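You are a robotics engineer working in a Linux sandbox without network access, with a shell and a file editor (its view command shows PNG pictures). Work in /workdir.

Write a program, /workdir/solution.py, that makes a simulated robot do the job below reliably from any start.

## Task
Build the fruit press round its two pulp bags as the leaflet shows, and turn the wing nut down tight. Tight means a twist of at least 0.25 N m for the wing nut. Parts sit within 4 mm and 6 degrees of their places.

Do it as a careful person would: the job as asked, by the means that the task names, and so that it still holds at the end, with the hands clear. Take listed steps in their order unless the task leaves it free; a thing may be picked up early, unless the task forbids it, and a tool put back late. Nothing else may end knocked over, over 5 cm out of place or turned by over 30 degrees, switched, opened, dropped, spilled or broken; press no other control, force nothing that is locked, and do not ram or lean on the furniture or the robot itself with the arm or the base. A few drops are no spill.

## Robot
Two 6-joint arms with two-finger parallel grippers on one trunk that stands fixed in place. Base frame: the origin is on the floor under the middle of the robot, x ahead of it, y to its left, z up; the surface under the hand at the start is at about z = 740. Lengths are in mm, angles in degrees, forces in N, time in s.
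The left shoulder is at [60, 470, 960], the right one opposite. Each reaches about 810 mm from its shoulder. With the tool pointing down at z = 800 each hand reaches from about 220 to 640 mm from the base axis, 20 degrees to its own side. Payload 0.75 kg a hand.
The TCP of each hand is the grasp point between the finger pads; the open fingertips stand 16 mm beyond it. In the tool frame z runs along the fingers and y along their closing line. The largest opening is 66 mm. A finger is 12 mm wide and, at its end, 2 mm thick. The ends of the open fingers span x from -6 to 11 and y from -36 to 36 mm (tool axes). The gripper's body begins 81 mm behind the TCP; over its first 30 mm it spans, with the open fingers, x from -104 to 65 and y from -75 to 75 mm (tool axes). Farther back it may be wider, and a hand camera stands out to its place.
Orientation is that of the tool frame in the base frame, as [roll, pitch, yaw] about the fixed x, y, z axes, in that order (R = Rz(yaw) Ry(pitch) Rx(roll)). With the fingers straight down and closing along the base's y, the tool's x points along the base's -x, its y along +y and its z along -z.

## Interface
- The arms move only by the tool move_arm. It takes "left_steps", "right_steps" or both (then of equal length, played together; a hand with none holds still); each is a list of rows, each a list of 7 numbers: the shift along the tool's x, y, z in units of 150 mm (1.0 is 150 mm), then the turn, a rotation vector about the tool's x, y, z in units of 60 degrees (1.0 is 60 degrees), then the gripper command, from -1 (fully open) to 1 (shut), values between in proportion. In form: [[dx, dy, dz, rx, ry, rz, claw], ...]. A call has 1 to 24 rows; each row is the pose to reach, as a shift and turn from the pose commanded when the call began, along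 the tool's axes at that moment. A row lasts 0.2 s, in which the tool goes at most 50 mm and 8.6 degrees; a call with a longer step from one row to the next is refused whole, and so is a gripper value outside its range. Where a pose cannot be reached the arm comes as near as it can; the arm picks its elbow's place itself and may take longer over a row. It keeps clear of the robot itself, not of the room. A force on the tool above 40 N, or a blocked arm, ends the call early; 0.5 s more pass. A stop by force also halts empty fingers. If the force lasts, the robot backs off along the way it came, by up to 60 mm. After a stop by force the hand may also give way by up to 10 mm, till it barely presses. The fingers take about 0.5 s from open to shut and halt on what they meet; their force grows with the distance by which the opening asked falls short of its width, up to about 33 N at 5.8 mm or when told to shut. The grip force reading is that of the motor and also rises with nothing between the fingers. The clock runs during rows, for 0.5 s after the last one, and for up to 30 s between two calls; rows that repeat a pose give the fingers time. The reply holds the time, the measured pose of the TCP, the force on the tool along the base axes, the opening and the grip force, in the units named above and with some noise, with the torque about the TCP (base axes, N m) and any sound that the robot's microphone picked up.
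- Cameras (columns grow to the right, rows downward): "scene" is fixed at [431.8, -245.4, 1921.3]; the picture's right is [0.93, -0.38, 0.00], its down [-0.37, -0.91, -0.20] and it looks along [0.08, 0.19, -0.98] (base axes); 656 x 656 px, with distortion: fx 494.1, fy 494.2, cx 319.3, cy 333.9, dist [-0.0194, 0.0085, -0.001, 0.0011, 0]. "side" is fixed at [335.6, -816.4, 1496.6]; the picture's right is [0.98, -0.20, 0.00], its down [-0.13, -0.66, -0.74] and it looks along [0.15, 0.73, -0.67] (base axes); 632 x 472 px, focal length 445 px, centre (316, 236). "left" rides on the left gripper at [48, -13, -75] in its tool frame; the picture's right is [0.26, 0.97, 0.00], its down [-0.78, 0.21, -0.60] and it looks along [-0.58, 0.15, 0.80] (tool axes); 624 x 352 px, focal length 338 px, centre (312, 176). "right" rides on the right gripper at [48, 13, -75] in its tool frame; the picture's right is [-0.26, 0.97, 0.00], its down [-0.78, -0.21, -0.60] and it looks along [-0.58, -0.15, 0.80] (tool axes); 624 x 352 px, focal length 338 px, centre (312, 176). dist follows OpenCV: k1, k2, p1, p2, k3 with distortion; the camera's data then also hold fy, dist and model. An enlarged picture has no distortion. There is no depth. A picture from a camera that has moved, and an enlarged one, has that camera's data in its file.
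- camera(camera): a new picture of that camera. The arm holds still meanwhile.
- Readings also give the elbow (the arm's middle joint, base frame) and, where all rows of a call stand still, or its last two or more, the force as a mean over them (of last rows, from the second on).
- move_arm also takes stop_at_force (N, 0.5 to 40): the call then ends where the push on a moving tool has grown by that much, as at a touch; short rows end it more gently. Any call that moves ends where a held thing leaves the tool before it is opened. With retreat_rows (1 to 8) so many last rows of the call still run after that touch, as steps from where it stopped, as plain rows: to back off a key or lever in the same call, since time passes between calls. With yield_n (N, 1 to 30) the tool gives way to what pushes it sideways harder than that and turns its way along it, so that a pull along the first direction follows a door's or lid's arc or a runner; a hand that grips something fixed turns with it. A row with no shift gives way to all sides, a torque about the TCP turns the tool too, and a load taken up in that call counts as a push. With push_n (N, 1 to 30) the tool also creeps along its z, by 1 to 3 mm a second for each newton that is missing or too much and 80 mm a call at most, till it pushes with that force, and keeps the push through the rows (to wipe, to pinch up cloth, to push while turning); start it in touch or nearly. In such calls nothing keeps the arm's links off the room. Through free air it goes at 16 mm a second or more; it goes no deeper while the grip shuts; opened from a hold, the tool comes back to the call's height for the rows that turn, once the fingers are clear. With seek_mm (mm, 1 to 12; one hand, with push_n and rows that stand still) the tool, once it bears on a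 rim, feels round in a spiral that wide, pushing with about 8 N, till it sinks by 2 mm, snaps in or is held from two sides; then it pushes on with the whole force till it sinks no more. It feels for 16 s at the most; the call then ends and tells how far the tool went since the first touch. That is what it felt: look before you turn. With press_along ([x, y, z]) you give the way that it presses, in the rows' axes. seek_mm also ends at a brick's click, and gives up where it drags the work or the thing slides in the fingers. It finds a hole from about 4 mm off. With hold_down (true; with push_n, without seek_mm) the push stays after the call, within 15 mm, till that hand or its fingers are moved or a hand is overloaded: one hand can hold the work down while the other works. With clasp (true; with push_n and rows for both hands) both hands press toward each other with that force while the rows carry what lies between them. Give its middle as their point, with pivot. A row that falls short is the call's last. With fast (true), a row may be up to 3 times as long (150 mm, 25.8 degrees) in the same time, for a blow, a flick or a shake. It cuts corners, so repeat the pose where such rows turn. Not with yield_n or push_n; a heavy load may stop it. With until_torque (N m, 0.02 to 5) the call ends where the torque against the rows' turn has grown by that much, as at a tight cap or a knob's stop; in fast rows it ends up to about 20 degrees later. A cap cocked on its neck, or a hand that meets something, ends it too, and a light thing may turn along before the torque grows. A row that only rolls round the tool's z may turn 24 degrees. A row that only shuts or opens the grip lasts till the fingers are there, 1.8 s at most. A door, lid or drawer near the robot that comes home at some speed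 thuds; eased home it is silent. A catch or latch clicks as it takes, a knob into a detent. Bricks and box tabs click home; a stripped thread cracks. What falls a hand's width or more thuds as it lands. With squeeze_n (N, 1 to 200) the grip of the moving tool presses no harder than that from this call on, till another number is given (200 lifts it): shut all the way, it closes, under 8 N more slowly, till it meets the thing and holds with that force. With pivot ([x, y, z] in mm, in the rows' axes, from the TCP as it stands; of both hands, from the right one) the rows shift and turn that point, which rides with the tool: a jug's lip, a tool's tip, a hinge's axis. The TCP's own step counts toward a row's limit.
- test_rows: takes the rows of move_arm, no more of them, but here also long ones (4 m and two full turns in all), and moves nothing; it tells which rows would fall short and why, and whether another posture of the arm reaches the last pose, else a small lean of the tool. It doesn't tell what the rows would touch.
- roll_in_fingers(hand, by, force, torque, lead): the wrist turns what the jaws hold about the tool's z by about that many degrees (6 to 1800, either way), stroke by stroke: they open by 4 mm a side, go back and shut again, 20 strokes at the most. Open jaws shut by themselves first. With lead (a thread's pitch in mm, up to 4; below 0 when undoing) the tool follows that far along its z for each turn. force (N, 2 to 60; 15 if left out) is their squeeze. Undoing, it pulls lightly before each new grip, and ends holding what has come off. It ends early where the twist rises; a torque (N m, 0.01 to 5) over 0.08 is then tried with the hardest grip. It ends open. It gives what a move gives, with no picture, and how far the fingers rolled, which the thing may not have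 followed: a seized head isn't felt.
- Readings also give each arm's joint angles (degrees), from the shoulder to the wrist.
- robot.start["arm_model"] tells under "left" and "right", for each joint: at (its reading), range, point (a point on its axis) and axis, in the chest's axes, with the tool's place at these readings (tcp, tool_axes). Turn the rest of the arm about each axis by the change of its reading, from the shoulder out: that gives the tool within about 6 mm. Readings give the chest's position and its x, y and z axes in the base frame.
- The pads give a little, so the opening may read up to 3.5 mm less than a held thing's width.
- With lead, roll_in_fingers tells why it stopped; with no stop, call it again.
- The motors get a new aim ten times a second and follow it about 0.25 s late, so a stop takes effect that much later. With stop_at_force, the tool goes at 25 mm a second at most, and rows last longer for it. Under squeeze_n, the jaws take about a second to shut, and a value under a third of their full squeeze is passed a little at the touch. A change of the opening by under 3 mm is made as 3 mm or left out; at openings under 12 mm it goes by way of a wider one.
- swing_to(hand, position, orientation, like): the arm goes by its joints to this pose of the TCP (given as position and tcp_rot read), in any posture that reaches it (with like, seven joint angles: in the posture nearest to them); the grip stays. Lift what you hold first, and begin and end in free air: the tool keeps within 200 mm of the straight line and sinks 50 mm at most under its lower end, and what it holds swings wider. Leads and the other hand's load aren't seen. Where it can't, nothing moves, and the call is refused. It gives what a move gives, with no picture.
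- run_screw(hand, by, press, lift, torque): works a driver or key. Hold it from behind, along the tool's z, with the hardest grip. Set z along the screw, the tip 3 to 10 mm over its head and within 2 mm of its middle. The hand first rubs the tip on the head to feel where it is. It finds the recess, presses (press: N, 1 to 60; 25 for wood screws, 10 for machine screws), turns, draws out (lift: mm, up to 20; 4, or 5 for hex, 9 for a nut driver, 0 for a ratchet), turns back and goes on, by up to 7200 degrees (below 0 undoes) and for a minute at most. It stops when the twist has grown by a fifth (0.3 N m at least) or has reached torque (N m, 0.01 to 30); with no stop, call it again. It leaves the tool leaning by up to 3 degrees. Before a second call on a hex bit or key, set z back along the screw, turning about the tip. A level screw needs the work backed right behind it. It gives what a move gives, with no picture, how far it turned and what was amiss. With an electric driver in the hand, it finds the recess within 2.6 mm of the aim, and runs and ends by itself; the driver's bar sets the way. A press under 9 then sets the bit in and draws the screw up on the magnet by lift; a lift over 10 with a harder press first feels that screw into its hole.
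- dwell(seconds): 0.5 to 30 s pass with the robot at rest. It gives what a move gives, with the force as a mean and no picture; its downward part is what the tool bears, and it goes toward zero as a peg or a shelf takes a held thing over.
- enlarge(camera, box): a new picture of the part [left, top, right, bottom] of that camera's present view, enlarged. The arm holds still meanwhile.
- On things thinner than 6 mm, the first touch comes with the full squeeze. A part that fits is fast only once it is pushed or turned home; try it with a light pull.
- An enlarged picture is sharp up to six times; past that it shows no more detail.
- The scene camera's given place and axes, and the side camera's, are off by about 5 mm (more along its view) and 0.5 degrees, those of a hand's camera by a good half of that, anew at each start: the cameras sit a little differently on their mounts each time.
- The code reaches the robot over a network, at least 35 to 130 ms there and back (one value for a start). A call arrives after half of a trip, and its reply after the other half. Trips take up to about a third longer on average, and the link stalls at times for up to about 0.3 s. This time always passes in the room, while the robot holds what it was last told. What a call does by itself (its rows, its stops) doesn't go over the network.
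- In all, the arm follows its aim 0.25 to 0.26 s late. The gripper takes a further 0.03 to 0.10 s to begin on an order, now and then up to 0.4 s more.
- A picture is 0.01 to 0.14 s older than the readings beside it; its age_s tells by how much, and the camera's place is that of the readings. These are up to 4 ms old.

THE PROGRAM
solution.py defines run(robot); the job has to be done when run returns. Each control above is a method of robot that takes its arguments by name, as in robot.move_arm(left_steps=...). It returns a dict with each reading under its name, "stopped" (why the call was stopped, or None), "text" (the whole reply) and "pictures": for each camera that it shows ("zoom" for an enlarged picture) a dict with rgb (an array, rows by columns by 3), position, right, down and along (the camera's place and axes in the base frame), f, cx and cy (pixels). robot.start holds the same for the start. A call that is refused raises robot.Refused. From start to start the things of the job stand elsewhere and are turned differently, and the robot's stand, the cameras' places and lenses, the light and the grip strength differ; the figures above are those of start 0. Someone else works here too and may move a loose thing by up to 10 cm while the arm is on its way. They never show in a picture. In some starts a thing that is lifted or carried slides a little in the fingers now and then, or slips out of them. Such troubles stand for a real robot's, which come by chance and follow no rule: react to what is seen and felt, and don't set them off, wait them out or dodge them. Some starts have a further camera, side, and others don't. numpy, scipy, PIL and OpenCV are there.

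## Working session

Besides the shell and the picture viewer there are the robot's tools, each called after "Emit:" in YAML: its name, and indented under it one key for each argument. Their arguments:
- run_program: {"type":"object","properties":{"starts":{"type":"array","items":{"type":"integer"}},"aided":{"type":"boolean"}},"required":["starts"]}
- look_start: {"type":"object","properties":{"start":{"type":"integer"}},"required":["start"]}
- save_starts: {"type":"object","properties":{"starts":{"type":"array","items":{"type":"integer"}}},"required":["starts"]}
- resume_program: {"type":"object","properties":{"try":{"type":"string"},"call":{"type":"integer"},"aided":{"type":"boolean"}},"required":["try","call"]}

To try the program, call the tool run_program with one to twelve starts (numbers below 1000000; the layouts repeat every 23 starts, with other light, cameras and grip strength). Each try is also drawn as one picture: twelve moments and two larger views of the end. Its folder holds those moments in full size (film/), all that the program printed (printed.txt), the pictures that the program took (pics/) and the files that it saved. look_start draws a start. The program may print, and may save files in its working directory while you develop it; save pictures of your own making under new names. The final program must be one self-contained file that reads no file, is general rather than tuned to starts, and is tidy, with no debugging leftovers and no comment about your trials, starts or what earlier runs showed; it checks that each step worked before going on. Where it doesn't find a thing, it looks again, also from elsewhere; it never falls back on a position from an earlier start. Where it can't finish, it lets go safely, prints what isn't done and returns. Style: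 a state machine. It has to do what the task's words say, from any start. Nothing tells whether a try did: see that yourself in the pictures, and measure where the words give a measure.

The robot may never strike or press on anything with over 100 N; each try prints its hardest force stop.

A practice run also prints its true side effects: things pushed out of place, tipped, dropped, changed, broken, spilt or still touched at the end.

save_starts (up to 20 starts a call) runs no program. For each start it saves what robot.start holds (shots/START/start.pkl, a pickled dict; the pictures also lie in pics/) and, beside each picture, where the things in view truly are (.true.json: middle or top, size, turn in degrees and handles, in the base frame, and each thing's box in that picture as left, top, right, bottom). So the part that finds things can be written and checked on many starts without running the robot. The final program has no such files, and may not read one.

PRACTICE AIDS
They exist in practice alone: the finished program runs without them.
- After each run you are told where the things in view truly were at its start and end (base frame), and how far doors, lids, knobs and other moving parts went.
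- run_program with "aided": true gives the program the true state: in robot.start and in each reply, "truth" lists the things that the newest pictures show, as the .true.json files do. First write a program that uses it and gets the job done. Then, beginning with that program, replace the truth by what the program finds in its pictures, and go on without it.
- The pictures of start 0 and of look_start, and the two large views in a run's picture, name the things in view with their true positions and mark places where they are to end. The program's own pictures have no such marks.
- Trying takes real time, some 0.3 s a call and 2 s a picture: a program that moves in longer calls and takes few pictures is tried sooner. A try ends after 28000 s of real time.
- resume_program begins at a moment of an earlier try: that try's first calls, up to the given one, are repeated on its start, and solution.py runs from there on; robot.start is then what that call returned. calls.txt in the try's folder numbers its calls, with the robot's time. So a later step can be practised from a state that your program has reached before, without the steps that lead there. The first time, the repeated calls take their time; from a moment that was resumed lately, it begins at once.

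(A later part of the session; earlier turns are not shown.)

```bash
cd /workdir; wc -l src/*.py; cat build.sh; cat src/25_parts.py src/55_leaflet.py
```

```text
   296 src/10_geometry.py
    21 src/20_kit.py
   152 src/25_parts.py
   347 src/30_vision.py
   151 src/35_finder.py
   208 src/40_arm_model.py
   254 src/45_arm.py
   424 src/50_planner.py
   160 src/52_nudging.py
    19 src/55_leaflet.py
   189 src/60_cell.py
   347 src/70_skills.py
   141 src/75_nut.py
   224 src/80_machine.py
  2933 total
#!/bin/bash
# usage: build.sh [extra dev files]; lib.py = the sources alone, solution.py = sources + extras
cd /workdir; cat src/*.py > lib.py; cat lib.py "$@" > solution.py


# ---------------------------------------------------------------- the parts

class Kind:
    """A sort of part, in a frame about its middle whose z is up in the finished press.

    shape: its convex pieces and its visible edges. weight: in kg. tint: ranges of redness and yellowness
    next to wood. rests: the directions that may point up. twins: the turns that leave it as it is.
    pinches: where the jaws can take it, each as closing line, middle, width and merit; the fingers
    may lean about the closing line by any multiple of lean. contrast: how clearly its edges show.
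    """

    def __init__(self, name, count, shape, weight, tint, rests, twins, pinches, lean=10, contrast=1.0):
        self.name, self.count, self.weight, self.pinches = name, count, weight, pinches
        self.lean, self.contrast = lean, contrast
        self.tint, self.twins = np.array(tint), np.array(twins)
        pieces, self.edges = shape
        self.solids = Solids.union(map(Solids.hull, pieces))
        self.core = self.solids.grown(-0.8 if len(pieces) > 1 else -3.5)
        self.points, self.normals = skin(pieces, 240)
        self.corners = np.unique(np.concatenate(pieces), axis=0)
        self.outline = np.vstack([self.corners, self.edges.points[::max(1, len(self.edges) // 44)]])
        self.dots = np.vstack([self.outline, self.points[::2]])
        self.rests = [self.resting(unit(up)) for up in rests]

    def resting(self, up):
        """The pose in which the part lies on the mat with that side up."""
        R = Rotation.align_vectors([Z], [up])[0].as_matrix()
        return pose(R, (MAT - (self.corners @ up).min()) * Z)

    def matches(self, view, points):
        """Which of the points show this kind's colour in a view."""
        tints = view.colours(points)[:, None, 1:] - view.wood
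        return ((tints > self.tint[:, ::2]) & (tints < self.tint[:, 1::2])).all(2).any(1)


class Part:
    def __init__(self, kind, T, quality=1.0):
        self.kind, self.pose, self.quality = kind, T, quality

    @property
    def solids(self):
        return self.kind.solids.at(self.pose)

    @property
    def core(self):
        return self.kind.core.at(self.pose)

    @property
    def edges(self):
        return self.kind.edges.at(self.pose)

    @property
    def middle(self):
        return self.pose[:3, 3]

    @property
    def points(self):
        return apply(self.pose, np.vstack([self.kind.points, self.kind.edges.points]))


def bodies(parts):
    return Solids.union(part.solids for part in parts)


def spins(count, *flips):
    """The turns about z, and the half turns about other axes, that leave a shape as it is."""
    return [turn(Z, 360 * i / count) @ flip
            for flip in (np.eye(4), *(turn(axis, 180) for axis in flips)) for i in range(count)]


def plain(outline, height, rounding):
    """A prism; its rounded edges make it look smaller than it is."""
    piece = prism(outline, -height / 2, height / 2)
    return [piece], Edges.hull(piece * (1 - np.asarray(rounding) / np.ptp(piece, axis=0)))


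def bore(radius, low, high, count=12):
    return Edges.wall(circle(radius, count)[::-1], low, high, "top foot")


def base_shape():
    """The pan with its slotted ring and its spindle, in the world frame."""
    outer, inner = (circle(apothem / np.cos(np.radians(18)), 10) for apothem in (67.8, 52.6))
    spout = np.array([(-104, 16, 806), (-128.8, 8.1, 793.8), (-128.8, -8.1, 793.8), (-104, -16, 806)])
    pieces = [prism(circle(106, 14), 780, 809), prism(outer, 800, FLOOR), prism(circle(7.2, 12), FLOOR, SPINDLE_TOP),
              np.vstack([spout, spout * [1, 1, 0] + 785 * Z]),
              *(prism(circle(11, 8) + 92 * heading(a)[:2], MAT, 785) for a in (60, 180, 300))]
    return pieces, Edges.union([
        Edges.wall(outer, 0, FLOOR + 1, "top"), Edges.wall(inner, 0, FLOOR - 0.3, "top"),
        Edges.wall(circle(104, 64), 0, 809, "top", 12), Edges.wall(circle(99, 64)[::-1], 0, 809, "top", 12),
        Edges.wall(circle(7, 24), FLOOR + 10, SPINDLE_TOP - 4, "sides", 10),
        *(Edges.line(a, b, Z, normal, 6) for a, b, normal in zip(spout, spout[1:], (Y, -X, -Y)))])


def sleeve_shape():
    return ring(8, 9.6, -40, 40, 8), Edges.wall(circle(9.4, 16), -40, 40, step=12) + bore(8, -40, 40, 16)


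def hoop_shape():
    edges = Edges.wall(circle(71.6, 40), -9.5, 9.5, step=12) + bore(55.8, 5, 9.5, 40)
    return ring(55.8, 72, -9.5, 9.5, 20), edges


def plate_shape():
    pieces, edges = plain(oblong(72, 34), 12, (0.2, 0.2, 0.8))
    return pieces, edges + Edges.wall(circle(8.5, 12)[::-1], 0, 5.6, "top") + Edges.wall(circle(8.5, 12), -5.6, 0, "foot")


def nut_shape():
    wing = np.array([(x, s * y, z) for x, y, *zs in ((14, 7.2, -7.3, 12.6), (45, 4.9, 7.3, 23))
                     for z in zs for s in (1, -1)])
    pieces = [prism(circle(17, 14), -13, 13), wing, wing * [-1, -1, 1]]
    edges = Edges.union([Edges.wall(circle(17, 20), -13, 13), bore(7.5, -13, 13, 10), *map(Edges.hull, pieces[1:])])
    return pieces, edges[Solids.union(map(Solids.hull, pieces)).distance(edges.points) > -1]


def across_segment(radius, cut, zs):
    """Pinches from the flat to the round side of a segment; off its middle they squeeze it out."""
    ys = (0, 10, -10, 15, -15, 19, -19)
    widths = [np.sqrt(radius ** 2 - max(abs(y) - 5, 0) ** 2) - cut for y in ys]
    return [(X, ((width + cut - radius) / 2, y, z), width, -(y / 11) ** 2) for y, width in zip(ys, widths) for z in zs]


WOOD, MIRROR = [(-0.25, 0.25, -0.14, 1)], [(-1, 0.2, -1, 1)]
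RED, PULP, IRON = [(0.28, 2, -1, 1), (-0.2, 2, -1, -0.14)], [(-0.08, 0.7, -1, -0.14)], [(-1, 0.0, -1, -0.11)]

BASE = Kind("base", 1, base_shape(), 1.0, RED, [], spins(1), [])
SLEEVE = Kind("sleeve", 1, sleeve_shape(), 0.03, MIRROR, [Z, X], spins(18, X),
              [(X, (0, 0, z), 19, 0) for z in (0, 14, 24, 31)], 90, 0.78)
STAVE = Kind("stave", 10, plain(oblong(10, 30), 120, 1.05), 0.025, WOOD,
             [X, Z, Y, (1, 0, 1.1), (0, 1, 1.2), (1, 0.45, 0), (1, 0, 0.3)], spins(2, X),
             [(Y, (0, 0, z), 30, merit) for z, merit in ((0, 0), (25, 0), (42, 0), (52, 0), (55, -1))]
             + [(X, (0, y, z), 10, -y / 10) for y in (0, 8) for z in (0, 25, 42, 52)])
HOOP_WALL = 16.2
HOOP = Kind("hoop", 1, hoop_shape(), 0.12, RED, [Z], spins(24),
            [(X, (63.9, 0, z), HOOP_WALL, merit) for z, merit in ((-1, 0), (3, -1))])
BAG = Kind("bag", 2, plain(segment(50.9, 11.9), 86, (0.7, 3.4, 5.6)), 0.15, PULP, [Z, X, -X, (-1, 0.2, 0), (-1, 0.45, 0)], spins(1, X),
           across_segment(50.9, 11.9, (0, 20, 31)), contrast=0.92)
BOARD = Kind("board", 2, plain(segment(51.7, 8.5), 22, (0.8, 1, 1.1)), 0.05, WOOD,
             [Z, (0.45, 0, 1), (-0.45, 0, 1), (0, 0.45, 1), (0, -0.45, 1)], spins(1, X),
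             across_segment(51.7, 8.5, (0, 4))
             + [(Z, (x, y, 0), 22, -1) for x, y in ((10, 0), (-11, 0), (-11, 36), (2, 25))])
BLOCK = Kind("block", 2, plain(oblong(22, 80), 24, 0.8), 0.03, WOOD, [Z, Y], spins(2, X),
             [(axis, y * Y + side * np.cross(axis, Y), width, -y / 30)
              for axis, width in ((X, 22), (Z, 24)) for y in (0, 18, 31) for side in (0, 4)])
PLATE = Kind("plate", 1, plate_shape(), 0.15, IRON, [Z], spins(2, X),
             [(Y, (x, 0, 0), 34, -x / 15) for x in (0, 14, 27)] + [(Z, (26, 0, 0), 12, -2)])
NUT = Kind("nut", 1, nut_shape(), 0.1, RED, [Z, Y, -Z, (0.4, 0, 1), (0, 0.4, 1)], spins(2),
           [(Y, (0, 0, z), 34, 0) for z in (-5, 0, 5)] + [(Y, (33, 0, 10), 12, -2), (Z, (0, 11, 0), 26, -1)])
KINDS = (HOOP, BAG, NUT, PLATE, BOARD, BLOCK, SLEEVE, STAVE)


# ---------------------------------------------------------------- the leaflet

def about_spindle(angle, radius, height):
    return turn(Z, angle) @ shift((radius, 0, height))


LEAFLET = [
    Job(SLEEVE, about_spindle(0, 0, 858), 164, [(3, 0), (25, -1.5), (50, -4)], 0.8),
    *(Job(STAVE, about_spindle(angle, 58.3, 852), 27, [(2, 0), (12, -1), (16, -3)], 0.7)
      for angle in (18, -18, 54, -54, 90, -90, 126, -126, 162, -162)),
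    Job(HOOP, about_spindle(0, 0, 907), 15, [(0, 0), (4, -1), (8, -2)], 0.8),
    *(Job(BAG, about_spindle(angle, 31.2, 861), 99, [(28, 0), (36, -1), (48, -3)], 1.0) for angle in (0, 180)),
    *(Job(BOARD, about_spindle(angle, 30.2, 915), 13, [(1, 0), (4, -1), (7, -2.5)], 0.8) for angle in (90, -90)),
    *(Job(BLOCK, about_spindle(angle, 21.5, 938), 3, [(0, 0)], 0.8) for angle in (0, 180)),
    Job(PLATE, about_spindle(0, 0, 956), 32, [(0, 0), (5, -1)], 0.8),
    Job(NUT, about_spindle(np.arange(0, 180, 30), 0, 987.2), 8, [(2, 0)], 0.6),
]
```

```bash
cd /workdir; cat src/80_machine.py
```

```text
# ---------------------------------------------------------------- the state machine

class State(enum.Enum):
    (START, SURVEY, CHOOSE, NUDGE, PICK, EXAMINE, CARRY, HAND_OVER, PUT, LAY_DOWN, CHECK, ADJUST, CRANK, TIGHTEN,
     RECOVER, FINISH, END) = range(17)


class Builder:
    """Works through the leaflet. Each state is a method that returns the next state."""
    # How many setbacks it takes for one part, and in all, before it gives up.
    PATIENCE, ENDURANCE = 15, 60

    def __init__(self, robot):
        self.cell, self.jobs, self.tight = Cell(robot), list(LEAFLET), False
        self.plan = self.values = self.placed = self.spot = self.troubled = None
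        self.surveys = self.passes = self.adjustments = self.twists = 0
        self.mishaps = self.misses = self.setbacks = self.all_setbacks = 0
        self.failures, self.flaws = [], []

    @property
    def job(self):
        return self.jobs[0].at(self.cell.press)

    @property
    def holder(self):
        return next((arm for arm in self.cell.arms if arm.load), None)

    def run(self, state=State.START):
        while state is not State.END:
            try:
                state = getattr(self, state.name.lower())()
            except (Trouble, self.cell.robot.Refused, ArithmeticError, LookupError, ValueError, cv2.error) as trouble:
                print(f"{state.name}: {trouble}")
                self.troubled, state = state, self.set_back(State.RECOVER)

    def set_back(self, state):
        """Counts a setback; gives the state, or FINISH if there have been too many."""
        self.setbacks, self.all_setbacks = self.setbacks + 1, self.all_setbacks + 1
        return state if self.setbacks < self.PATIENCE and self.all_setbacks < self.ENDURANCE else State.FINISH

    def start(self):
        self.cell.find_press()
        return State.SURVEY

    def survey(self):
        """Looks round the spot where something went otherwise than planned, or else all over the bench."""
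        spot, self.spot = self.spot, None
        self.surveys += 1
        self.cell.survey(30 * heading(137 * self.surveys) * (self.surveys > 1), spot)
        return State.CHOOSE

    def rate_grasps(self):
        self.values = {arm: self.job.values(arm, self.cell.obstacles()) for arm in self.cell.arms}

    def choose(self):
        """Plans to take a part for the next place, or to move one so that it can be taken.
        One that lies on the press goes first; if it is stuck in the place itself, it has to stay."""
        cell, job = self.cell, self.job
        parts = [part for part in cell.loose if part.kind is job.kind]
        if not parts:
            raise Trouble(f"no {job.kind.name} is in view")
        self.rate_grasps()
        on_press = [part for part in parts if np.hypot(*part.middle[:2]) < 100 and part.middle[2] > 800]
        for some in filter(None, (on_press, parts)):
            task = cell.arms, some, job, self.values, cell.obstacles, self.failures
            self.plan = (self.misses % 3 == 2 and plan_nudging(*task)) or plan_taking(*task) or plan_nudging(*task)
            if self.plan:
                return State.NUDGE if isinstance(self.plan, Nudge) else State.PICK
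            for part in on_press:
                if np.linalg.norm(part.middle - job.middle) < 15:
                    cell.loose.remove(part)
                    self.flaws.append(f"set a {part.kind.name} right")
                    return self.build_in(part)
        raise Trouble(f"no {job.kind.name} can be taken")

    def attempt(self, skill):
        """Carries out the plan for a loose part; if that fails, the part has to be found anew."""
        part, tool = self.plan.part, self.plan.tool
        self.spot = part.middle
        try:
            return skill(self.cell, self.plan)
        except Trouble:
            self.failures.append(tool)
            self.misses, part.quality = self.misses + 1, 0.0
            raise

    def nudge(self):
        tool = self.plan.tool
        self.attempt(nudge_part)
        self.failures.append(tool)
        self.misses, self.spot = 0, self.plan.part.middle
        return self.set_back(State.SURVEY)

    def pick(self):
        self.passes = self.mishaps = self.adjustments = 0
        return State.CARRY if self.attempt(pick) else State.EXAMINE

    def examine(self):
        """Finds out how the load sits now. The hoop would swivel if it were held out sideways."""
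        arm = self.holder
        if arm.load.kind is not HOOP:
            examine(self.cell, arm)
        elif not look_in_hand(self.cell, arm) or abs(arm.opening - HOOP_WALL) > 2.2:
            return State.LAY_DOWN
        return State.CARRY

    def carry(self):
        """Plans to put the load in its place, else to pass it to the other hand, else to lay it down."""
        arm, other, obstacles = self.holder, self.cell.other(self.holder), self.cell.obstacles()
        self.placed = self.spot = None
        if self.mishaps >= 3:
            return State.LAY_DOWN
        hold = arm, arm.load, arm.width
        putting, passing = plan_putting(*hold, self.job, obstacles), None
        poor = not self.passes and putting and putting.score < self.values[other].max() - PASSING - 2
        if poor or (not putting and self.passes < 4):
            passing = plan_passing(*hold, other, self.values[other], obstacles)
        if not putting and not passing and self.passes < 3 and arm.load.kind.weight < LIGHT:
            passing = plan_lending(*hold, other, self.values[arm], obstacles)
        self.plan = passing or putting
        return State.HAND_OVER if passing else State.PUT if putting else State.LAY_DOWN

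    def hand_over(self):
        as_planned = hand_over(self.cell, self.holder, *self.plan)
        self.passes += 1
        return State.CARRY if as_planned else State.EXAMINE

    def put(self):
        self.cell.travel(self.holder, self.plan.way_in.q[-1], self.plan.sweep)
        self.placed = Part(self.job.kind, self.plan.goal)
        put(self.cell, self.holder, self.job, self.plan, self.placed)
        return State.CHECK

    def lay_down(self):
        self.spot = lay_down(self.cell, self.holder).middle
        return self.set_back(State.SURVEY)

    def check(self):
        """Measures the part that was just put; it may need shifting, or taking out again."""
        cell, seen = self.cell, inspect(self.cell, self.placed)
        level, height = misfit(seen, self.placed.pose)
        if seen.quality > CLEAR_FIT and seen.kind in SHIFTABLE and WELL < level < 3 and height < 1 and self.adjustments < 3:
            self.plan = plan_adjusting(cell.arms, seen, self.placed.pose, cell.obstacles())
            if self.plan:
                return State.ADJUST
        self.placed = None
        if seen.quality < CLEAR_FIT:
            raise Trouble(f"the {seen.kind.name} is not in its place")
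        if max(level, height) < 1:
            return self.build_in(seen)
        print(f"CHECK: the {seen.kind.name} does not sit right")
        cell.loose.append(seen)
        return self.set_back(State.CHOOSE)

    def adjust(self):
        self.adjustments += 1
        self.cell.loose.append(self.plan.part)
        try:
            adjust(self.cell, self.plan, self.placed.pose)
        finally:
            self.cell.loose.remove(self.plan.part)
        return State.CHECK

    def build_in(self, part):
        self.cell.built.append(part)
        self.jobs.pop(0)
        self.setbacks = self.misses = 0
        return State.CHOOSE if self.jobs else State.CRANK

    def crank(self):
        if thread_left(self.cell) > STROKE:
            crank_nut(self.cell)
        return State.TIGHTEN

    def tighten(self):
        """The nut is tight when, at the end of its thread, it holds out against jaws that bear on its wings."""
        turned, went, resisted = twist_nut(self.cell)
        self.twists += 1
        self.tight = turned - went > ON_WINGS + (0 if resisted else 10) and thread_left(self.cell) < 1
        if self.tight:
            return State.FINISH
        return State.CRANK if went > 8 and self.twists < 40 else self.set_back(State.CRANK)

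    def recover(self):
        """Frees the hands, and finds out what they hold."""
        cell = self.cell
        self.mishaps += 1
        reply = cell.robot.dwell(seconds=0.5)
        for arm in cell.arms:
            arm.read(reply)
            if arm.opening < 4:
                arm.hold(None)
        for arm in sorted(cell.arms, key=lambda arm: arm.load is not None):
            other = cell.other(arm)
            near = other.solids() + bodies(filter(None, (other.load and other.held, not self.holder and self.placed)))
            if not arm.load and arm.claw == 1 and arm.opening > 4:
                arm.set_jaws(arm.opening + 2 * STAND_OFF)
            if arm.room(arm.q, cell.obstacles() + GROUND + near) < 15:
                back_off(cell, arm, [Z] if arm.load else backward(arm.tool), near)
        if self.holder:
            return State.CARRY if self.troubled is State.EXAMINE else State.EXAMINE
        if not self.jobs:
            self.jobs, self.placed = LEAFLET[-1:], cell.built.pop()
        if self.setbacks % 4 == 3:
            self.spot = None
        return State.START if cell.scene is None else State.CHECK if self.placed else State.SURVEY

    def finish(self):
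        """Lets go, clears the hands, and tells what is left to do."""
        steps = [functools.partial(lay_down, self.cell, self.holder)] * (self.holder is not None)
        for step in steps + [functools.partial(self.cell.park, arm) for arm in self.cell.arms]:
            try:
                step()
            except (Trouble, self.cell.robot.Refused) as trouble:
                print(f"FINISH: {trouble}")
        left = self.flaws + [f"fit the {job.kind.name}" for job in self.jobs] + ["tighten the wing nut"] * (not self.tight)
        print("Not done: " + ", ".join(left) if left else "The press is built and the wing nut is tight.")
        return State.END


def run(robot):
    Builder(robot).run()
```

```bash
cd /workdir; cat src/50_planner.py
```

```text
# ---------------------------------------------------------------- planning moves

# How far each finger stands off a part before taking it from the bench or the other hand, and after letting it go.
STAND_OFF, RECEIVING, LET_GO = 5.0, 8.0, 2.5
# What it costs if the other hand, or the same one, has to take a part anew.
PASSING, RETAKING = 5.0, 11.0
# Changes of the joints that raise the hand, and that draw it in toward the shoulder.
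LIFT, FOLD = np.array([[0, -1.0, 0, 0, 0, 0], [0, -0.9, 1.6, 0, -0.7, 0]])


def comfort(q):
    """Zero for an easy posture, less near a straight elbow or wrist or a joint's end, -inf for none."""
    elbow, wrist = q[..., 2], np.abs(q[..., 4])
    spare = np.minimum(q - LOWEST, HIGHEST - q).min(-1)
    strain = np.maximum(45 - elbow, 0) / 7 + np.maximum(30 - wrist, 0) / 5 + np.maximum(15 - spare, 0) / 5
    return np.where((spare > 5) & (wrist > 12), -strain, -np.inf)


def postures(arm, tools):
    """The joint angles along short tool paths (path, stop) in both wrist postures, and each path's comfort."""
    q = arm.calibration.joints(tools)
    return q, np.where((np.abs(np.diff(q, axis=1)) > 50).any((1, 3)), -np.inf, comfort(q).min(1))


def hand_room(tools, openings, obstacles, most=5.0):
    """How far a gripper is from the obstacles; its fingertips may brush the ground."""
    points = hand_points(tools, openings)
    ground = GROUND.gap(points, HAND_BALLS[:, 3], most).min(-1)
    return np.minimum(obstacles.gap(points, HAND_BALLS[:, 3], most).min(-1), 4 + 2 * ground)


def appraise(arm, tools, openings, obstacles):
    """A score for each short tool path (path, stop), with the joint angles at its first stop."""
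    q, ease = postures(arm, tools)
    ease = ease - 0.002 * np.abs(np.nan_to_num(q[:, 0] - arm.q)).max(-1)
    openings, room = np.broadcast_to(openings, tools.shape[:2]), np.where(np.isfinite(ease).any(1), 5.0, 0.0)
    for stop in range(tools.shape[1]):
        live = room > 0
        room[live] = np.minimum(room[live], hand_room(tools[live, stop], openings[live, stop], obstacles))
    return np.where(room > 0, ease.max(1) + room, -np.inf), q[np.arange(len(q)), 0, ease.argmax(1)]


def ranked(scores, most):
    """The indices of the best finite scores."""
    order = np.argsort(-scores)[:most]
    return order[np.isfinite(scores[order])]


class Way:
    """A way out of a tight spot: two shifts from it, and the joint angles at the spot and after each shift."""

    def __init__(self, shifts, q, score):
        self.shifts, self.q, self.score = shifts, q, score

    def outward(self, tool):
        return shift(self.shifts) @ tool


def way_out(arm, tool, q, opening, obstacles, liked, load=None, fit=lambda shifts: True):
    """The roomiest Way from a tool pose whose shifts are fit, in one of the liked directions if they are free;
    None if there is none."""
    posture, obstacles = int(q[4] < 0), obstacles + GROUND
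    points, radii = hand_points(tool, opening), HAND_BALLS[:, 3]
    if load:
        points = np.vstack([points, apply(tool @ load.pose, load.kind.dots)])
        radii = np.append(radii, np.zeros(len(load.kind.dots)))
    sunk = np.minimum(obstacles.gap(points, radii, 0), 0)
    first_choice = [[35 * way, 70 * way] for way in unit(liked)]
    others = [[50 * way, 115 * way] for way in unit([*liked, *(AROUND[::2] + 3 * Z)])]
    others += [[35 * way, 70 * way] for way in unit([*(AROUND + 0.3 * Z), *(AROUND + 1.3 * Z)])]
    others += [[far * way + 2 * Z, (far + 10) * way + 56 * Z] for far in (28, 65) for way in AROUND]
    for shifts in (np.array(first_choice), np.array(others)):
        first, last = shifts[:, :1], shifts[:, 1:]
        stops = np.hstack([first * [[0.15], [0.4], [0.7], [1]], first + (last - first) * [[0.3], [0.65], [1]]])
        angles, ease = postures(arm, shift(np.hstack([0 * first, stops])) @ tool)
        live = np.nonzero(np.isfinite(ease[:, posture]))[0]
        for stop in (1, 3):
            live = live[(obstacles.gap(points + stops[live, stop, None], radii, 0) - sunk).min(-1) > -1]
        gaps = (obstacles.gap(points + stops[live][:, :, None], radii, 25) - sunk).min(-1)
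        wanted = 1 + 0.3 * np.linalg.norm(stops[live], axis=2)
        scores = 4 * (np.minimum(gaps / wanted, 1).mean(1) - 1) + 0.3 * ease[live, posture] - 0.2 * live / len(shifts)
        for i in ranked(np.where((gaps.min(1) > -1) & (gaps[:, -1] > 12), scores, -np.inf), 10):
            if fit(shifts[live[i]]):
                return Way(shifts[live[i]], angles[live[i], [0, 4, 7], posture], scores[i])
    return None


def passable(arm, corners, obstacles):
    """Whether the arm stays clear between postures; near the ends it may be as close as it is there."""
    q = np.vstack([np.linspace(a, b, int(np.abs(b - a).max() / 3) + 2) for a, b in zip(corners, corners[1:])])
    room = arm.room(q, obstacles)
    along = np.append(0, np.cumsum(np.abs(np.diff(q, axis=0)) @ [8, 8, 6, 2, 3, 1]))
    needed = [end - 2 + 0.08 * np.maximum(far - 150, 0) for end, far in ((room[0], along), (room[-1], along[-1] - along))]
    return ((room >= np.minimum(26, np.minimum(*needed))).all() and ((q > LOWEST) & (q < HIGHEST)).all()
            and outreach(q).min() >= min(65, outreach(q[0]), outreach(q[-1])))


def clearings(arm, q, obstacles):
    """Postures near q, with more room, that the arm reaches without coming closer to anything."""
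    steps = np.random.default_rng(0).normal(size=(90, 6)) * [7, 6, 9, 9, 9, 9] + 9 * LIFT
    room = arm.room(q + steps[:, None] * np.linspace(0, 1, 6)[:, None], obstacles, 60)
    return q + steps[ranked(np.where(room.min(1) > np.minimum(room[:, 0] - 2, 26), room.mean(1), -np.inf), 4)]


def hazard(arm, corners):
    """What is at stake if the load falls between postures: the more, the longer it is high up or off the mat."""
    q = np.vstack([np.linspace(a, b, 8) for a, b in zip(corners, corners[1:])])
    places = (arm.calibration.tool(q) @ arm.load.pose)[:, :3, 3]
    harm = places[:, 2] - MAT + 3 * (MAT_COLUMN.distance(places, 300) + 40).clip(0)
    return harm[1:] @ np.linalg.norm(np.diff(places, axis=0), axis=1)


def route(arm, goal, obstacles):
    """Postures through which the arm can swing to the readings goal; None if none are found."""
    start, middle, random = arm.q, (arm.q + goal) / 2, np.random.default_rng(0)
    simple = [[], *([q + up * LIFT] for up in (8, 16, 28) for q in (start, goal, middle)),
              *([start + a * LIFT, goal + b * LIFT] for a, b in ((8, 8), (16, 16), (6, 20), (20, 6), (28, 28)))]
    if arm.load:
        simple += [[q + up * LIFT + near * FOLD, *last] for q in (start, middle) for up in (0, 7, 14) for near in (12, 25)
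                   for last in ([], [goal + 7 * LIFT])]
        simple.sort(key=lambda vias: hazard(arm, [start, *vias, goal]))

    def detours():
        yield from simple
        ends = list(itertools.product(clearings(arm, start, obstacles), clearings(arm, goal, obstacles)))
        yield from ends
        for scatter in (0, 1, 1, 1):
            yield from ([a, middle + 25 * LIFT + scatter * random.normal(size=6) * [18, 12, 18, 25, 25, 25], b] for a, b in ends)

    return next(([*vias, goal] for vias in detours()
                 if all(abs(q[4]) > 12 for q in vias) and passable(arm, [start, *vias, goal], obstacles)), None)


def viewpoint(arm, eyes, target, worth, obstacles, upright=0.0):
    """The readings for the best place of the arm's camera to look at a target. worth rates the eyes;
    upright is the merit of a picture in which tall things show between the fingers."""
    along = unit(target - eyes)
    right = unit(np.cross(along, Z + 0.01 * X))
    cameras = pose(np.stack([right, np.cross(along, right), along], -1), eyes)
    rolls = np.arange(0, 360, 20)
    q = arm.calibration.joints(cameras[:, None] @ turn(Z, rolls) @ inv(arm.calibration.mount))
    scores = comfort(q) - 0.01 * np.abs(np.nan_to_num(q - arm.q)).max(-1) - 2 * (q[..., 2] < 36)
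    scores += upright * np.abs(heading(rolls)[:, :1])
    for eye, usable in enumerate(np.isfinite(scores).any((1, 2))):
        scores[eye] += worth(eyes[eye]) if usable else 0
    best = q.reshape(-1, 6)[ranked(scores.ravel(), 400)]
    for some in np.array_split(best, 10):
        for q in some[arm.room(some, obstacles + GROUND) > 24]:
            return q
    return None


# ---------------------------------------------------------------- planning grasps

class Grasps:
    """The tool's poses in a part's frame that take hold of it: poses[twin, grasp], with widths and merits."""

    def __init__(self, kind):
        def frame(axis, middle):
            across = unit(np.cross(axis, np.roll(axis, 1)))
            return pose(np.column_stack([across, axis, np.cross(across, axis)]), middle)

        rows = [(frame(axis, middle) @ turn(Y, lean) @ turn(Z, flip) @ shift(-PAD - shallow * Z), width, merit - shallow / 2)
                for axis, middle, width, merit in kind.pinches
                for lean in range(0, 360, kind.lean) for flip in (0, 180) for shallow in (0, 3)]
        poses, widths, merits = map(np.array, zip(*rows))
        key = np.einsum("tgij,ij->tg", kind.twins[:, None] @ poses, np.sqrt(np.arange(2, 18)).reshape(4, 4)).min(0)
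        keep = np.isin(np.arange(len(key)), np.unique(key.round(4), return_index=True)[1])
        keep &= kind.solids.gap(hand_points(poses, widths + 2 * STAND_OFF), HAND_BALLS[:, 3], 1).min(1) > 0
        keep &= kind.solids.distance(hand_points(poses, widths), 1).min(1) > -1.5
        self.poses, self.widths, self.merits = kind.twins[:, None] @ poses[keep], widths[keep], merits[keep]

    @staticmethod
    @functools.cache
    def of(kind):
        return Grasps(kind)


class Job:
    """A place for a part: any of some goals. entry: how high above it the part is still free. drops: the
    heights above it at which the part may be let go, with their merits. play: how far off it may be aimed."""

    def __init__(self, kind, goals, entry, drops, play):
        self.kind, self.goals, self.entry, self.drops, self.play = kind, goals.reshape(-1, 4, 4), entry, drops, play

    def at(self, T):
        return Job(self.kind, T @ self.goals, self.entry, self.drops, self.play)

    @property
    def middle(self):
        return self.goals[0, :3, 3]

    @property
    def poised(self):
        return self.entry + 4

    def appraise(self, arm, tools, widths, drop, obstacles):
        """Scores and joint angles for the tool poses that hold the part at a goal, letting go at the height drop."""
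        heights = [drop, self.poised, (drop + self.poised) / 2][:2 + (self.poised - drop > 40)]
        openings = np.reshape(widths, (-1, 1)) + 2 * LET_GO * (np.arange(len(heights)) == 0)
        return appraise(arm, shift(np.outer(heights, Z)) @ tools[:, None], openings, obstacles)

    def values(self, arm, obstacles):
        """How good each of the kind's grasps is for this job."""
        grasps = Grasps.of(self.kind)
        tools = (self.goals[:, None, None] @ grasps.poses).reshape(-1, 4, 4)
        widths, values = np.resize(grasps.widths, len(tools)), np.full(len(tools), -np.inf)
        for drop, merit in self.drops:
            left = values < merit + 3
            values[left] = np.maximum(values[left], self.appraise(arm, tools[left], widths[left], drop, obstacles)[0] + merit)
        return values.reshape(-1, len(grasps.widths)).max(0) + grasps.merits


class Taking:
    """How an arm takes a part: the tool in the part's frame as it comes (approach) and once the jaws have
    squared the part (grasp), the opening before and the width after, and the way in. taker is the arm
    that is to take the part anew before it goes into the press, if any."""

    def __init__(self, arm, part, approach, grasp, opening, width, q, score, taker=None):
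        self.arm, self.part, self.approach, self.grasp = arm, part, approach, grasp
        self.opening, self.width, self.q, self.score, self.taker = opening, width, q, score, taker
        self.way = None

    @property
    def tool(self):
        return self.part.pose @ self.approach

    def find_way(self, obstacles):
        """Plans a way in on which the hand's camera has the part in view."""
        def in_view(shifts):
            return min(self.arm.sight(tool, self.opening, self.part, obstacles) for tool in shift(shifts) @ self.tool) >= 10

        self.way = way_out(self.arm, self.tool, self.q, self.opening, obstacles + self.part.solids, backward(self.tool),
                           fit=in_view)
        return self.way is not None


class Putting:
    """How an arm sets a part down: the goal, the height of letting go, and the ways in and out."""

    def __init__(self, goal, drop, way_in, way_back, score):
        self.goal, self.drop, self.way_in, self.way_back, self.score = goal, drop, way_in, way_back, score
        self.sweep = [*way_in.q, *way_back.q]


def pointing(azimuths, pitch, flip):
    """Tool orientations that point inward from some azimuths, pitched down, with the closing line level."""
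    return turn(Z, azimuths) @ turn(Y, -90 - pitch) @ turn(Z, flip)


def backward(tool):
    """The directions in which open fingers best come and go; the first keeps the work in the camera's view."""
    return [0.35 * tool[:3, 0] - tool[:3, 2], -tool[:3, 2], Z]


def plan_putting(arm, load, width, job, obstacles):
    """The best Putting for a load as it is held; None if there is none."""
    goals, options = (job.goals[:, None] @ load.kind.twins).reshape(-1, 4, 4), []
    for drop, merit in job.drops:
        scores, q = job.appraise(arm, goals @ inv(load.pose), width, drop, obstacles)
        options += [(scores[i] + merit, goals[i], drop, q[i]) for i in ranked(scores, 3)]
    for score, goal, drop, q in sorted(options, key=lambda option: -option[0])[:5]:
        low, high = shift([drop * Z, job.poised * Z]) @ goal @ inv(load.pose)
        way_in = way_out(arm, high, q, width, obstacles, [Z], load)
        way_back = way_in and way_out(arm, low, q, width + 2 * LET_GO, obstacles + load.kind.solids.at(goal), backward(low))
        if way_back:
            return Putting(goal, drop, way_in, way_back, score + way_in.score)
    return None


def laying(arm, kind, rest, obstacles):
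    """A Job that lays a part on any free spot of the mat, as in the pose rest."""
    spots = np.array(list(itertools.product(range(-170, 70, 45), SIDE[arm.hand] * np.arange(150, 400, 45), [0])))
    goals = (shift(spots)[:, None] @ turn(Z, np.arange(0, 360, 30)) @ rest).reshape(-1, 4, 4)
    points = apply(goals, kind.outline)
    room = np.where(GROUND.distance(points * [1, 1, 0] + (MAT - 1) * Z, 1).max(1) < 0, obstacles.distance(points).min(1), 0)
    return Job(kind, goals[np.argsort(-room)[:max(12, min(120, (room > 25).sum()))]], 8, [(0, 0), (4, -2), (8, -6)], 3.0)


def over_mat(arm, ys, zs):
    """Spots between the robot and the press from which a part would fall onto the mat; ys are from the robot's middle."""
    trunk = apply(arm.calibration.base, 330 * X[None])[0]
    return np.array(list(itertools.product(max(trunk[0], -185) + np.array([0, 45]), trunk[1] + np.array(ys), zs)))


def plan_passing(giver, load, width, taker, values, obstacles):
    """Where a giver holds its load for the taker (readings), and the taker's Taking; None if there is no way."""
    grasps = Grasps.of(load.kind)
    twin, index = np.nonzero(np.broadcast_to(values > values.max() - 6, grasps.poses.shape[:2]))
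    tools, openings = load.pose @ grasps.poses[twin, index], grasps.widths[index] + 2 * RECEIVING
    hand, room = finger_solids(width + 2 * STAND_OFF) + HAND_SOLID, np.full(len(tools), 8.0)
    for back, away in ((0, 0), (25, 0), (0, 25), (60, 0), (0, 60)):
        live = room > 2
        points = hand_points(shift(away * Z) @ tools[live] @ shift(-back * Z), openings[live])
        room[live] = np.minimum(room[live], hand.gap(points, HAND_BALLS[:, 3], 8).min(1))
    worth = np.where(room > 2, values[index] + 0.6 * room - 2 * tools[:, 2, 2], -np.inf)

    spots = over_mat(giver, (-70, 0, 70), (920, 1000))
    turns = (turn(Z, -SIDE[giver.hand] * np.arange(-20, 141, 20))[:, None, None]
             @ turn(Y, np.arange(60, 181, 20))[:, None] @ turn(Z, np.arange(0, 360, 30))).reshape(-1, 4, 4)
    holds = shift(np.resize(spots, (len(turns) + 1, 3))[np.random.default_rng(0).permutation(len(turns))]) @ turns
    holds = holds @ shift(-load.middle)
    q_giver, ease = postures(giver, holds[:, None] @ shift([0 * Z, -60 * Z]))
    ease = ease - 0.006 * np.abs(np.nan_to_num(q_giver[:, 0] - giver.q)).max(-1)
    good = ranked(ease.max(1), len(holds))
    good = good[(hand_room(holds[good], width, obstacles, 25) > 24)
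                & (obstacles.distance(apply(holds[good] @ load.pose, load.kind.outline), 30).min(1) > 25)]
    holds, q_giver, ease = holds[good], q_giver[good, 0, ease[good].argmax(1)], ease[good].max(1)

    for i in ranked(worth, 40)[::4]:
        scores, q_taker = appraise(taker, holds[:, None] @ tools[i] @ shift([0 * Z, -60 * Z]), openings[i], obstacles.grown(15))
        scores = scores + ease - 0.002 * holds[:, 2, 3]
        for k in ranked(scores, 3):
            grasp = grasps.poses[twin[i], index[i]]
            taking = Taking(taker, Part(load.kind, holds[k] @ load.pose), grasp, grasp, openings[i],
                            grasps.widths[index[i]], q_taker[k], values[index[i]])
            if taking.find_way(obstacles + giver.solids(q_giver[k], width)):
                return q_giver[k], taking
    return None


def plan_lending(giver, load, width, taker, values, obstacles):
    """A passing after which the giver can take the part back with a grasp of good value; None if there is none."""
    passing = plan_passing(giver, load, width, taker, Grasps.of(load.kind).merits, obstacles)
    lent = passing and Part(load.kind, inv(passing[1].grasp))
    return passing if passing and plan_passing(taker, lent, passing[1].width, giver, values, obstacles) else None


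def plan_showing(arm, obstacles):
    """Two tool poses in free air in which the scene camera sees a load from the side, and the readings at the first."""
    spots = over_mat(arm, SIDE[arm.hand] * np.array([20, 120]), (1040, 1090))
    turns = turn(Z, -SIDE[arm.hand] * np.arange(0, 91, 30))[:, None, None] @ turn(Y, 100) @ turn(
        Z, np.array([(90, 40), (90, 140), (-90, -40), (-90, -140)]))
    paths = (shift(spots)[:, None, None, None] @ turns).reshape(-1, 2, 4, 4)
    scores, q = appraise(arm, paths, arm.opening, obstacles)
    scores = scores + obstacles.distance(paths[:, 0, :3, 3], 130) / 10
    if not np.isfinite(scores.max()):
        raise Trouble(f"the {arm.hand} arm has no room to show what it holds")
    return paths[scores.argmax()], q[scores.argmax()]


def fallen(part):
    """Whether a part is a bag that lies on its flat or its round side, where it is too wide for the jaws."""
    return part.kind is BAG and abs(part.pose[2, 2]) < 0.4 and abs(part.pose[2, 0]) > 0.75


def pinned(part, obstacles):
    """Whether something lies on a part or stands over it."""
    points = apply(part.pose, part.kind.dots)
    sunk = np.minimum(obstacles.distance(points, 0), 0)
    return (obstacles.distance(points + 9 * Z, 0) - sunk).min() < -2


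def pick_options(arm, part, obstacles, yaw, lean, stand_off):
    """For each grasp of a part, the best way to come at it: score, tool pose, twin, opening and joint angles.

    The hand comes turned about the vertical by yaw, and leaning toward its shoulder by lean.
    """
    grasps, skew = Grasps.of(part.kind), np.hypot(yaw, lean)
    tools = part.pose @ grasps.poses
    if skew:
        outward = part.middle - arm.shoulder
        pinches = tools @ shift(PAD)
        pinches[..., :3, :3] = rot(lean * unit(np.cross(outward, Z))) @ rot(yaw * Z) @ pinches[..., :3, :3]
        tools, obstacles = pinches @ shift(-PAD), obstacles + part.solids
    openings = np.minimum(grasps.widths + 2 * stand_off + 0.5 * skew, FULL_OPENING)
    scores, q = appraise(arm, tools.reshape(-1, 1, 4, 4) @ shift([0 * Z, -25 * Z]),
                         np.tile(openings, len(tools))[:, None], obstacles)
    scores = scores.reshape(tools.shape[:2])
    best = scores.argmax(0), np.arange(len(openings))
    return (scores[best] - 0.12 * abs(yaw) - 0.2 * abs(lean), tools[best], grasps.poses[best],
            openings, q.reshape(tools.shape[:2] + (6,))[best])


SQUARE = [(0, 0, STAND_OFF)]
ASKEW = [(0, 0, 3)] + [(yaw, lean, 3) for yaw in (0, -13, 13, -26, 26) for lean in (0, 12, 24, -12, -24) if yaw or lean]


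def likeness(tools, others):
    """How many of the other tool poses are much like each of the tools."""
    return sum((np.linalg.norm(tools[..., :3, 3] - T[:3, 3], axis=-1) < 20) & (np.abs(tools[..., :3, 1] @ T[:3, 1]) > 0.9)
               & (tools[..., :3, 2] @ T[:3, 2] > 0.95) for T in others)


def plan_picking(arms, parts, job, values, surroundings, failures, styles):
    """The best Taking of one of the parts that lets the job be done, if need be by way of the other hand
    or by taking the part anew with the same one.

    values[arm] rates the grasps for the job; surroundings(part) gives the obstacles without that part;
    failures are tool poses that did not work. Parts beside the press go first, while they can be got at.
    """
    grasps, options, best = Grasps.of(job.kind), [], max(value.max() for value in values.values())
    for part, (arm, other), style in itertools.product(parts, (arms, arms[::-1]), styles):
        if np.linalg.norm(part.middle - arm.shoulder) > 830 or fallen(part):
            continue
        obstacles = surroundings(part)
        scores, tools, squared, openings, q = pick_options(arm, part, obstacles, *style)
        beside = np.hypot(*part.middle[:2]) < 200 and part.middle[0] > -60
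        scores = scores + 12 * min(part.quality, 0.62) - 10 * pinned(part, obstacles) - 7 * likeness(tools, failures) + 6 * beside
        for taker, total in ((None, scores + values[arm]),
                             (other, scores + grasps.merits + values[other].max() - PASSING),
                             (arm, scores + grasps.merits + best - RETAKING)):
            options += [Taking(arm, part, inv(part.pose) @ tools[i], squared[i], openings[i], grasps.widths[i], q[i],
                               total[i], taker) for i in ranked(total, 18)[::3]]
    for taking in sorted(options, key=lambda taking: -taking.score)[:40]:
        arm, taker, obstacles = taking.arm, taking.taker, surroundings(taking.part)
        load = Part(job.kind, inv(taking.grasp))
        then = laying(arm, job.kind, job.kind.rests[0], obstacles) if taker is arm else job
        if (taking.find_way(obstacles)
                and way_out(arm, taking.tool, taking.q, taking.width, obstacles, [Z], Part(job.kind, inv(taking.approach)))
                and (plan_passing(arm, load, taking.width, taker, values[taker], obstacles) if taker not in (None, arm)
                     else plan_putting(arm, load, taking.width, then, obstacles))):
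            return taking
    return None


def plan_taking(*task):
    """A square Taking if there is a good one, else the better of that and a skewed one."""
    square = plan_picking(*task, SQUARE)
    if square and square.score > 3:
        return square
    return max(filter(None, (square, plan_picking(*task, ASKEW))), key=lambda taking: taking.score, default=None)
```

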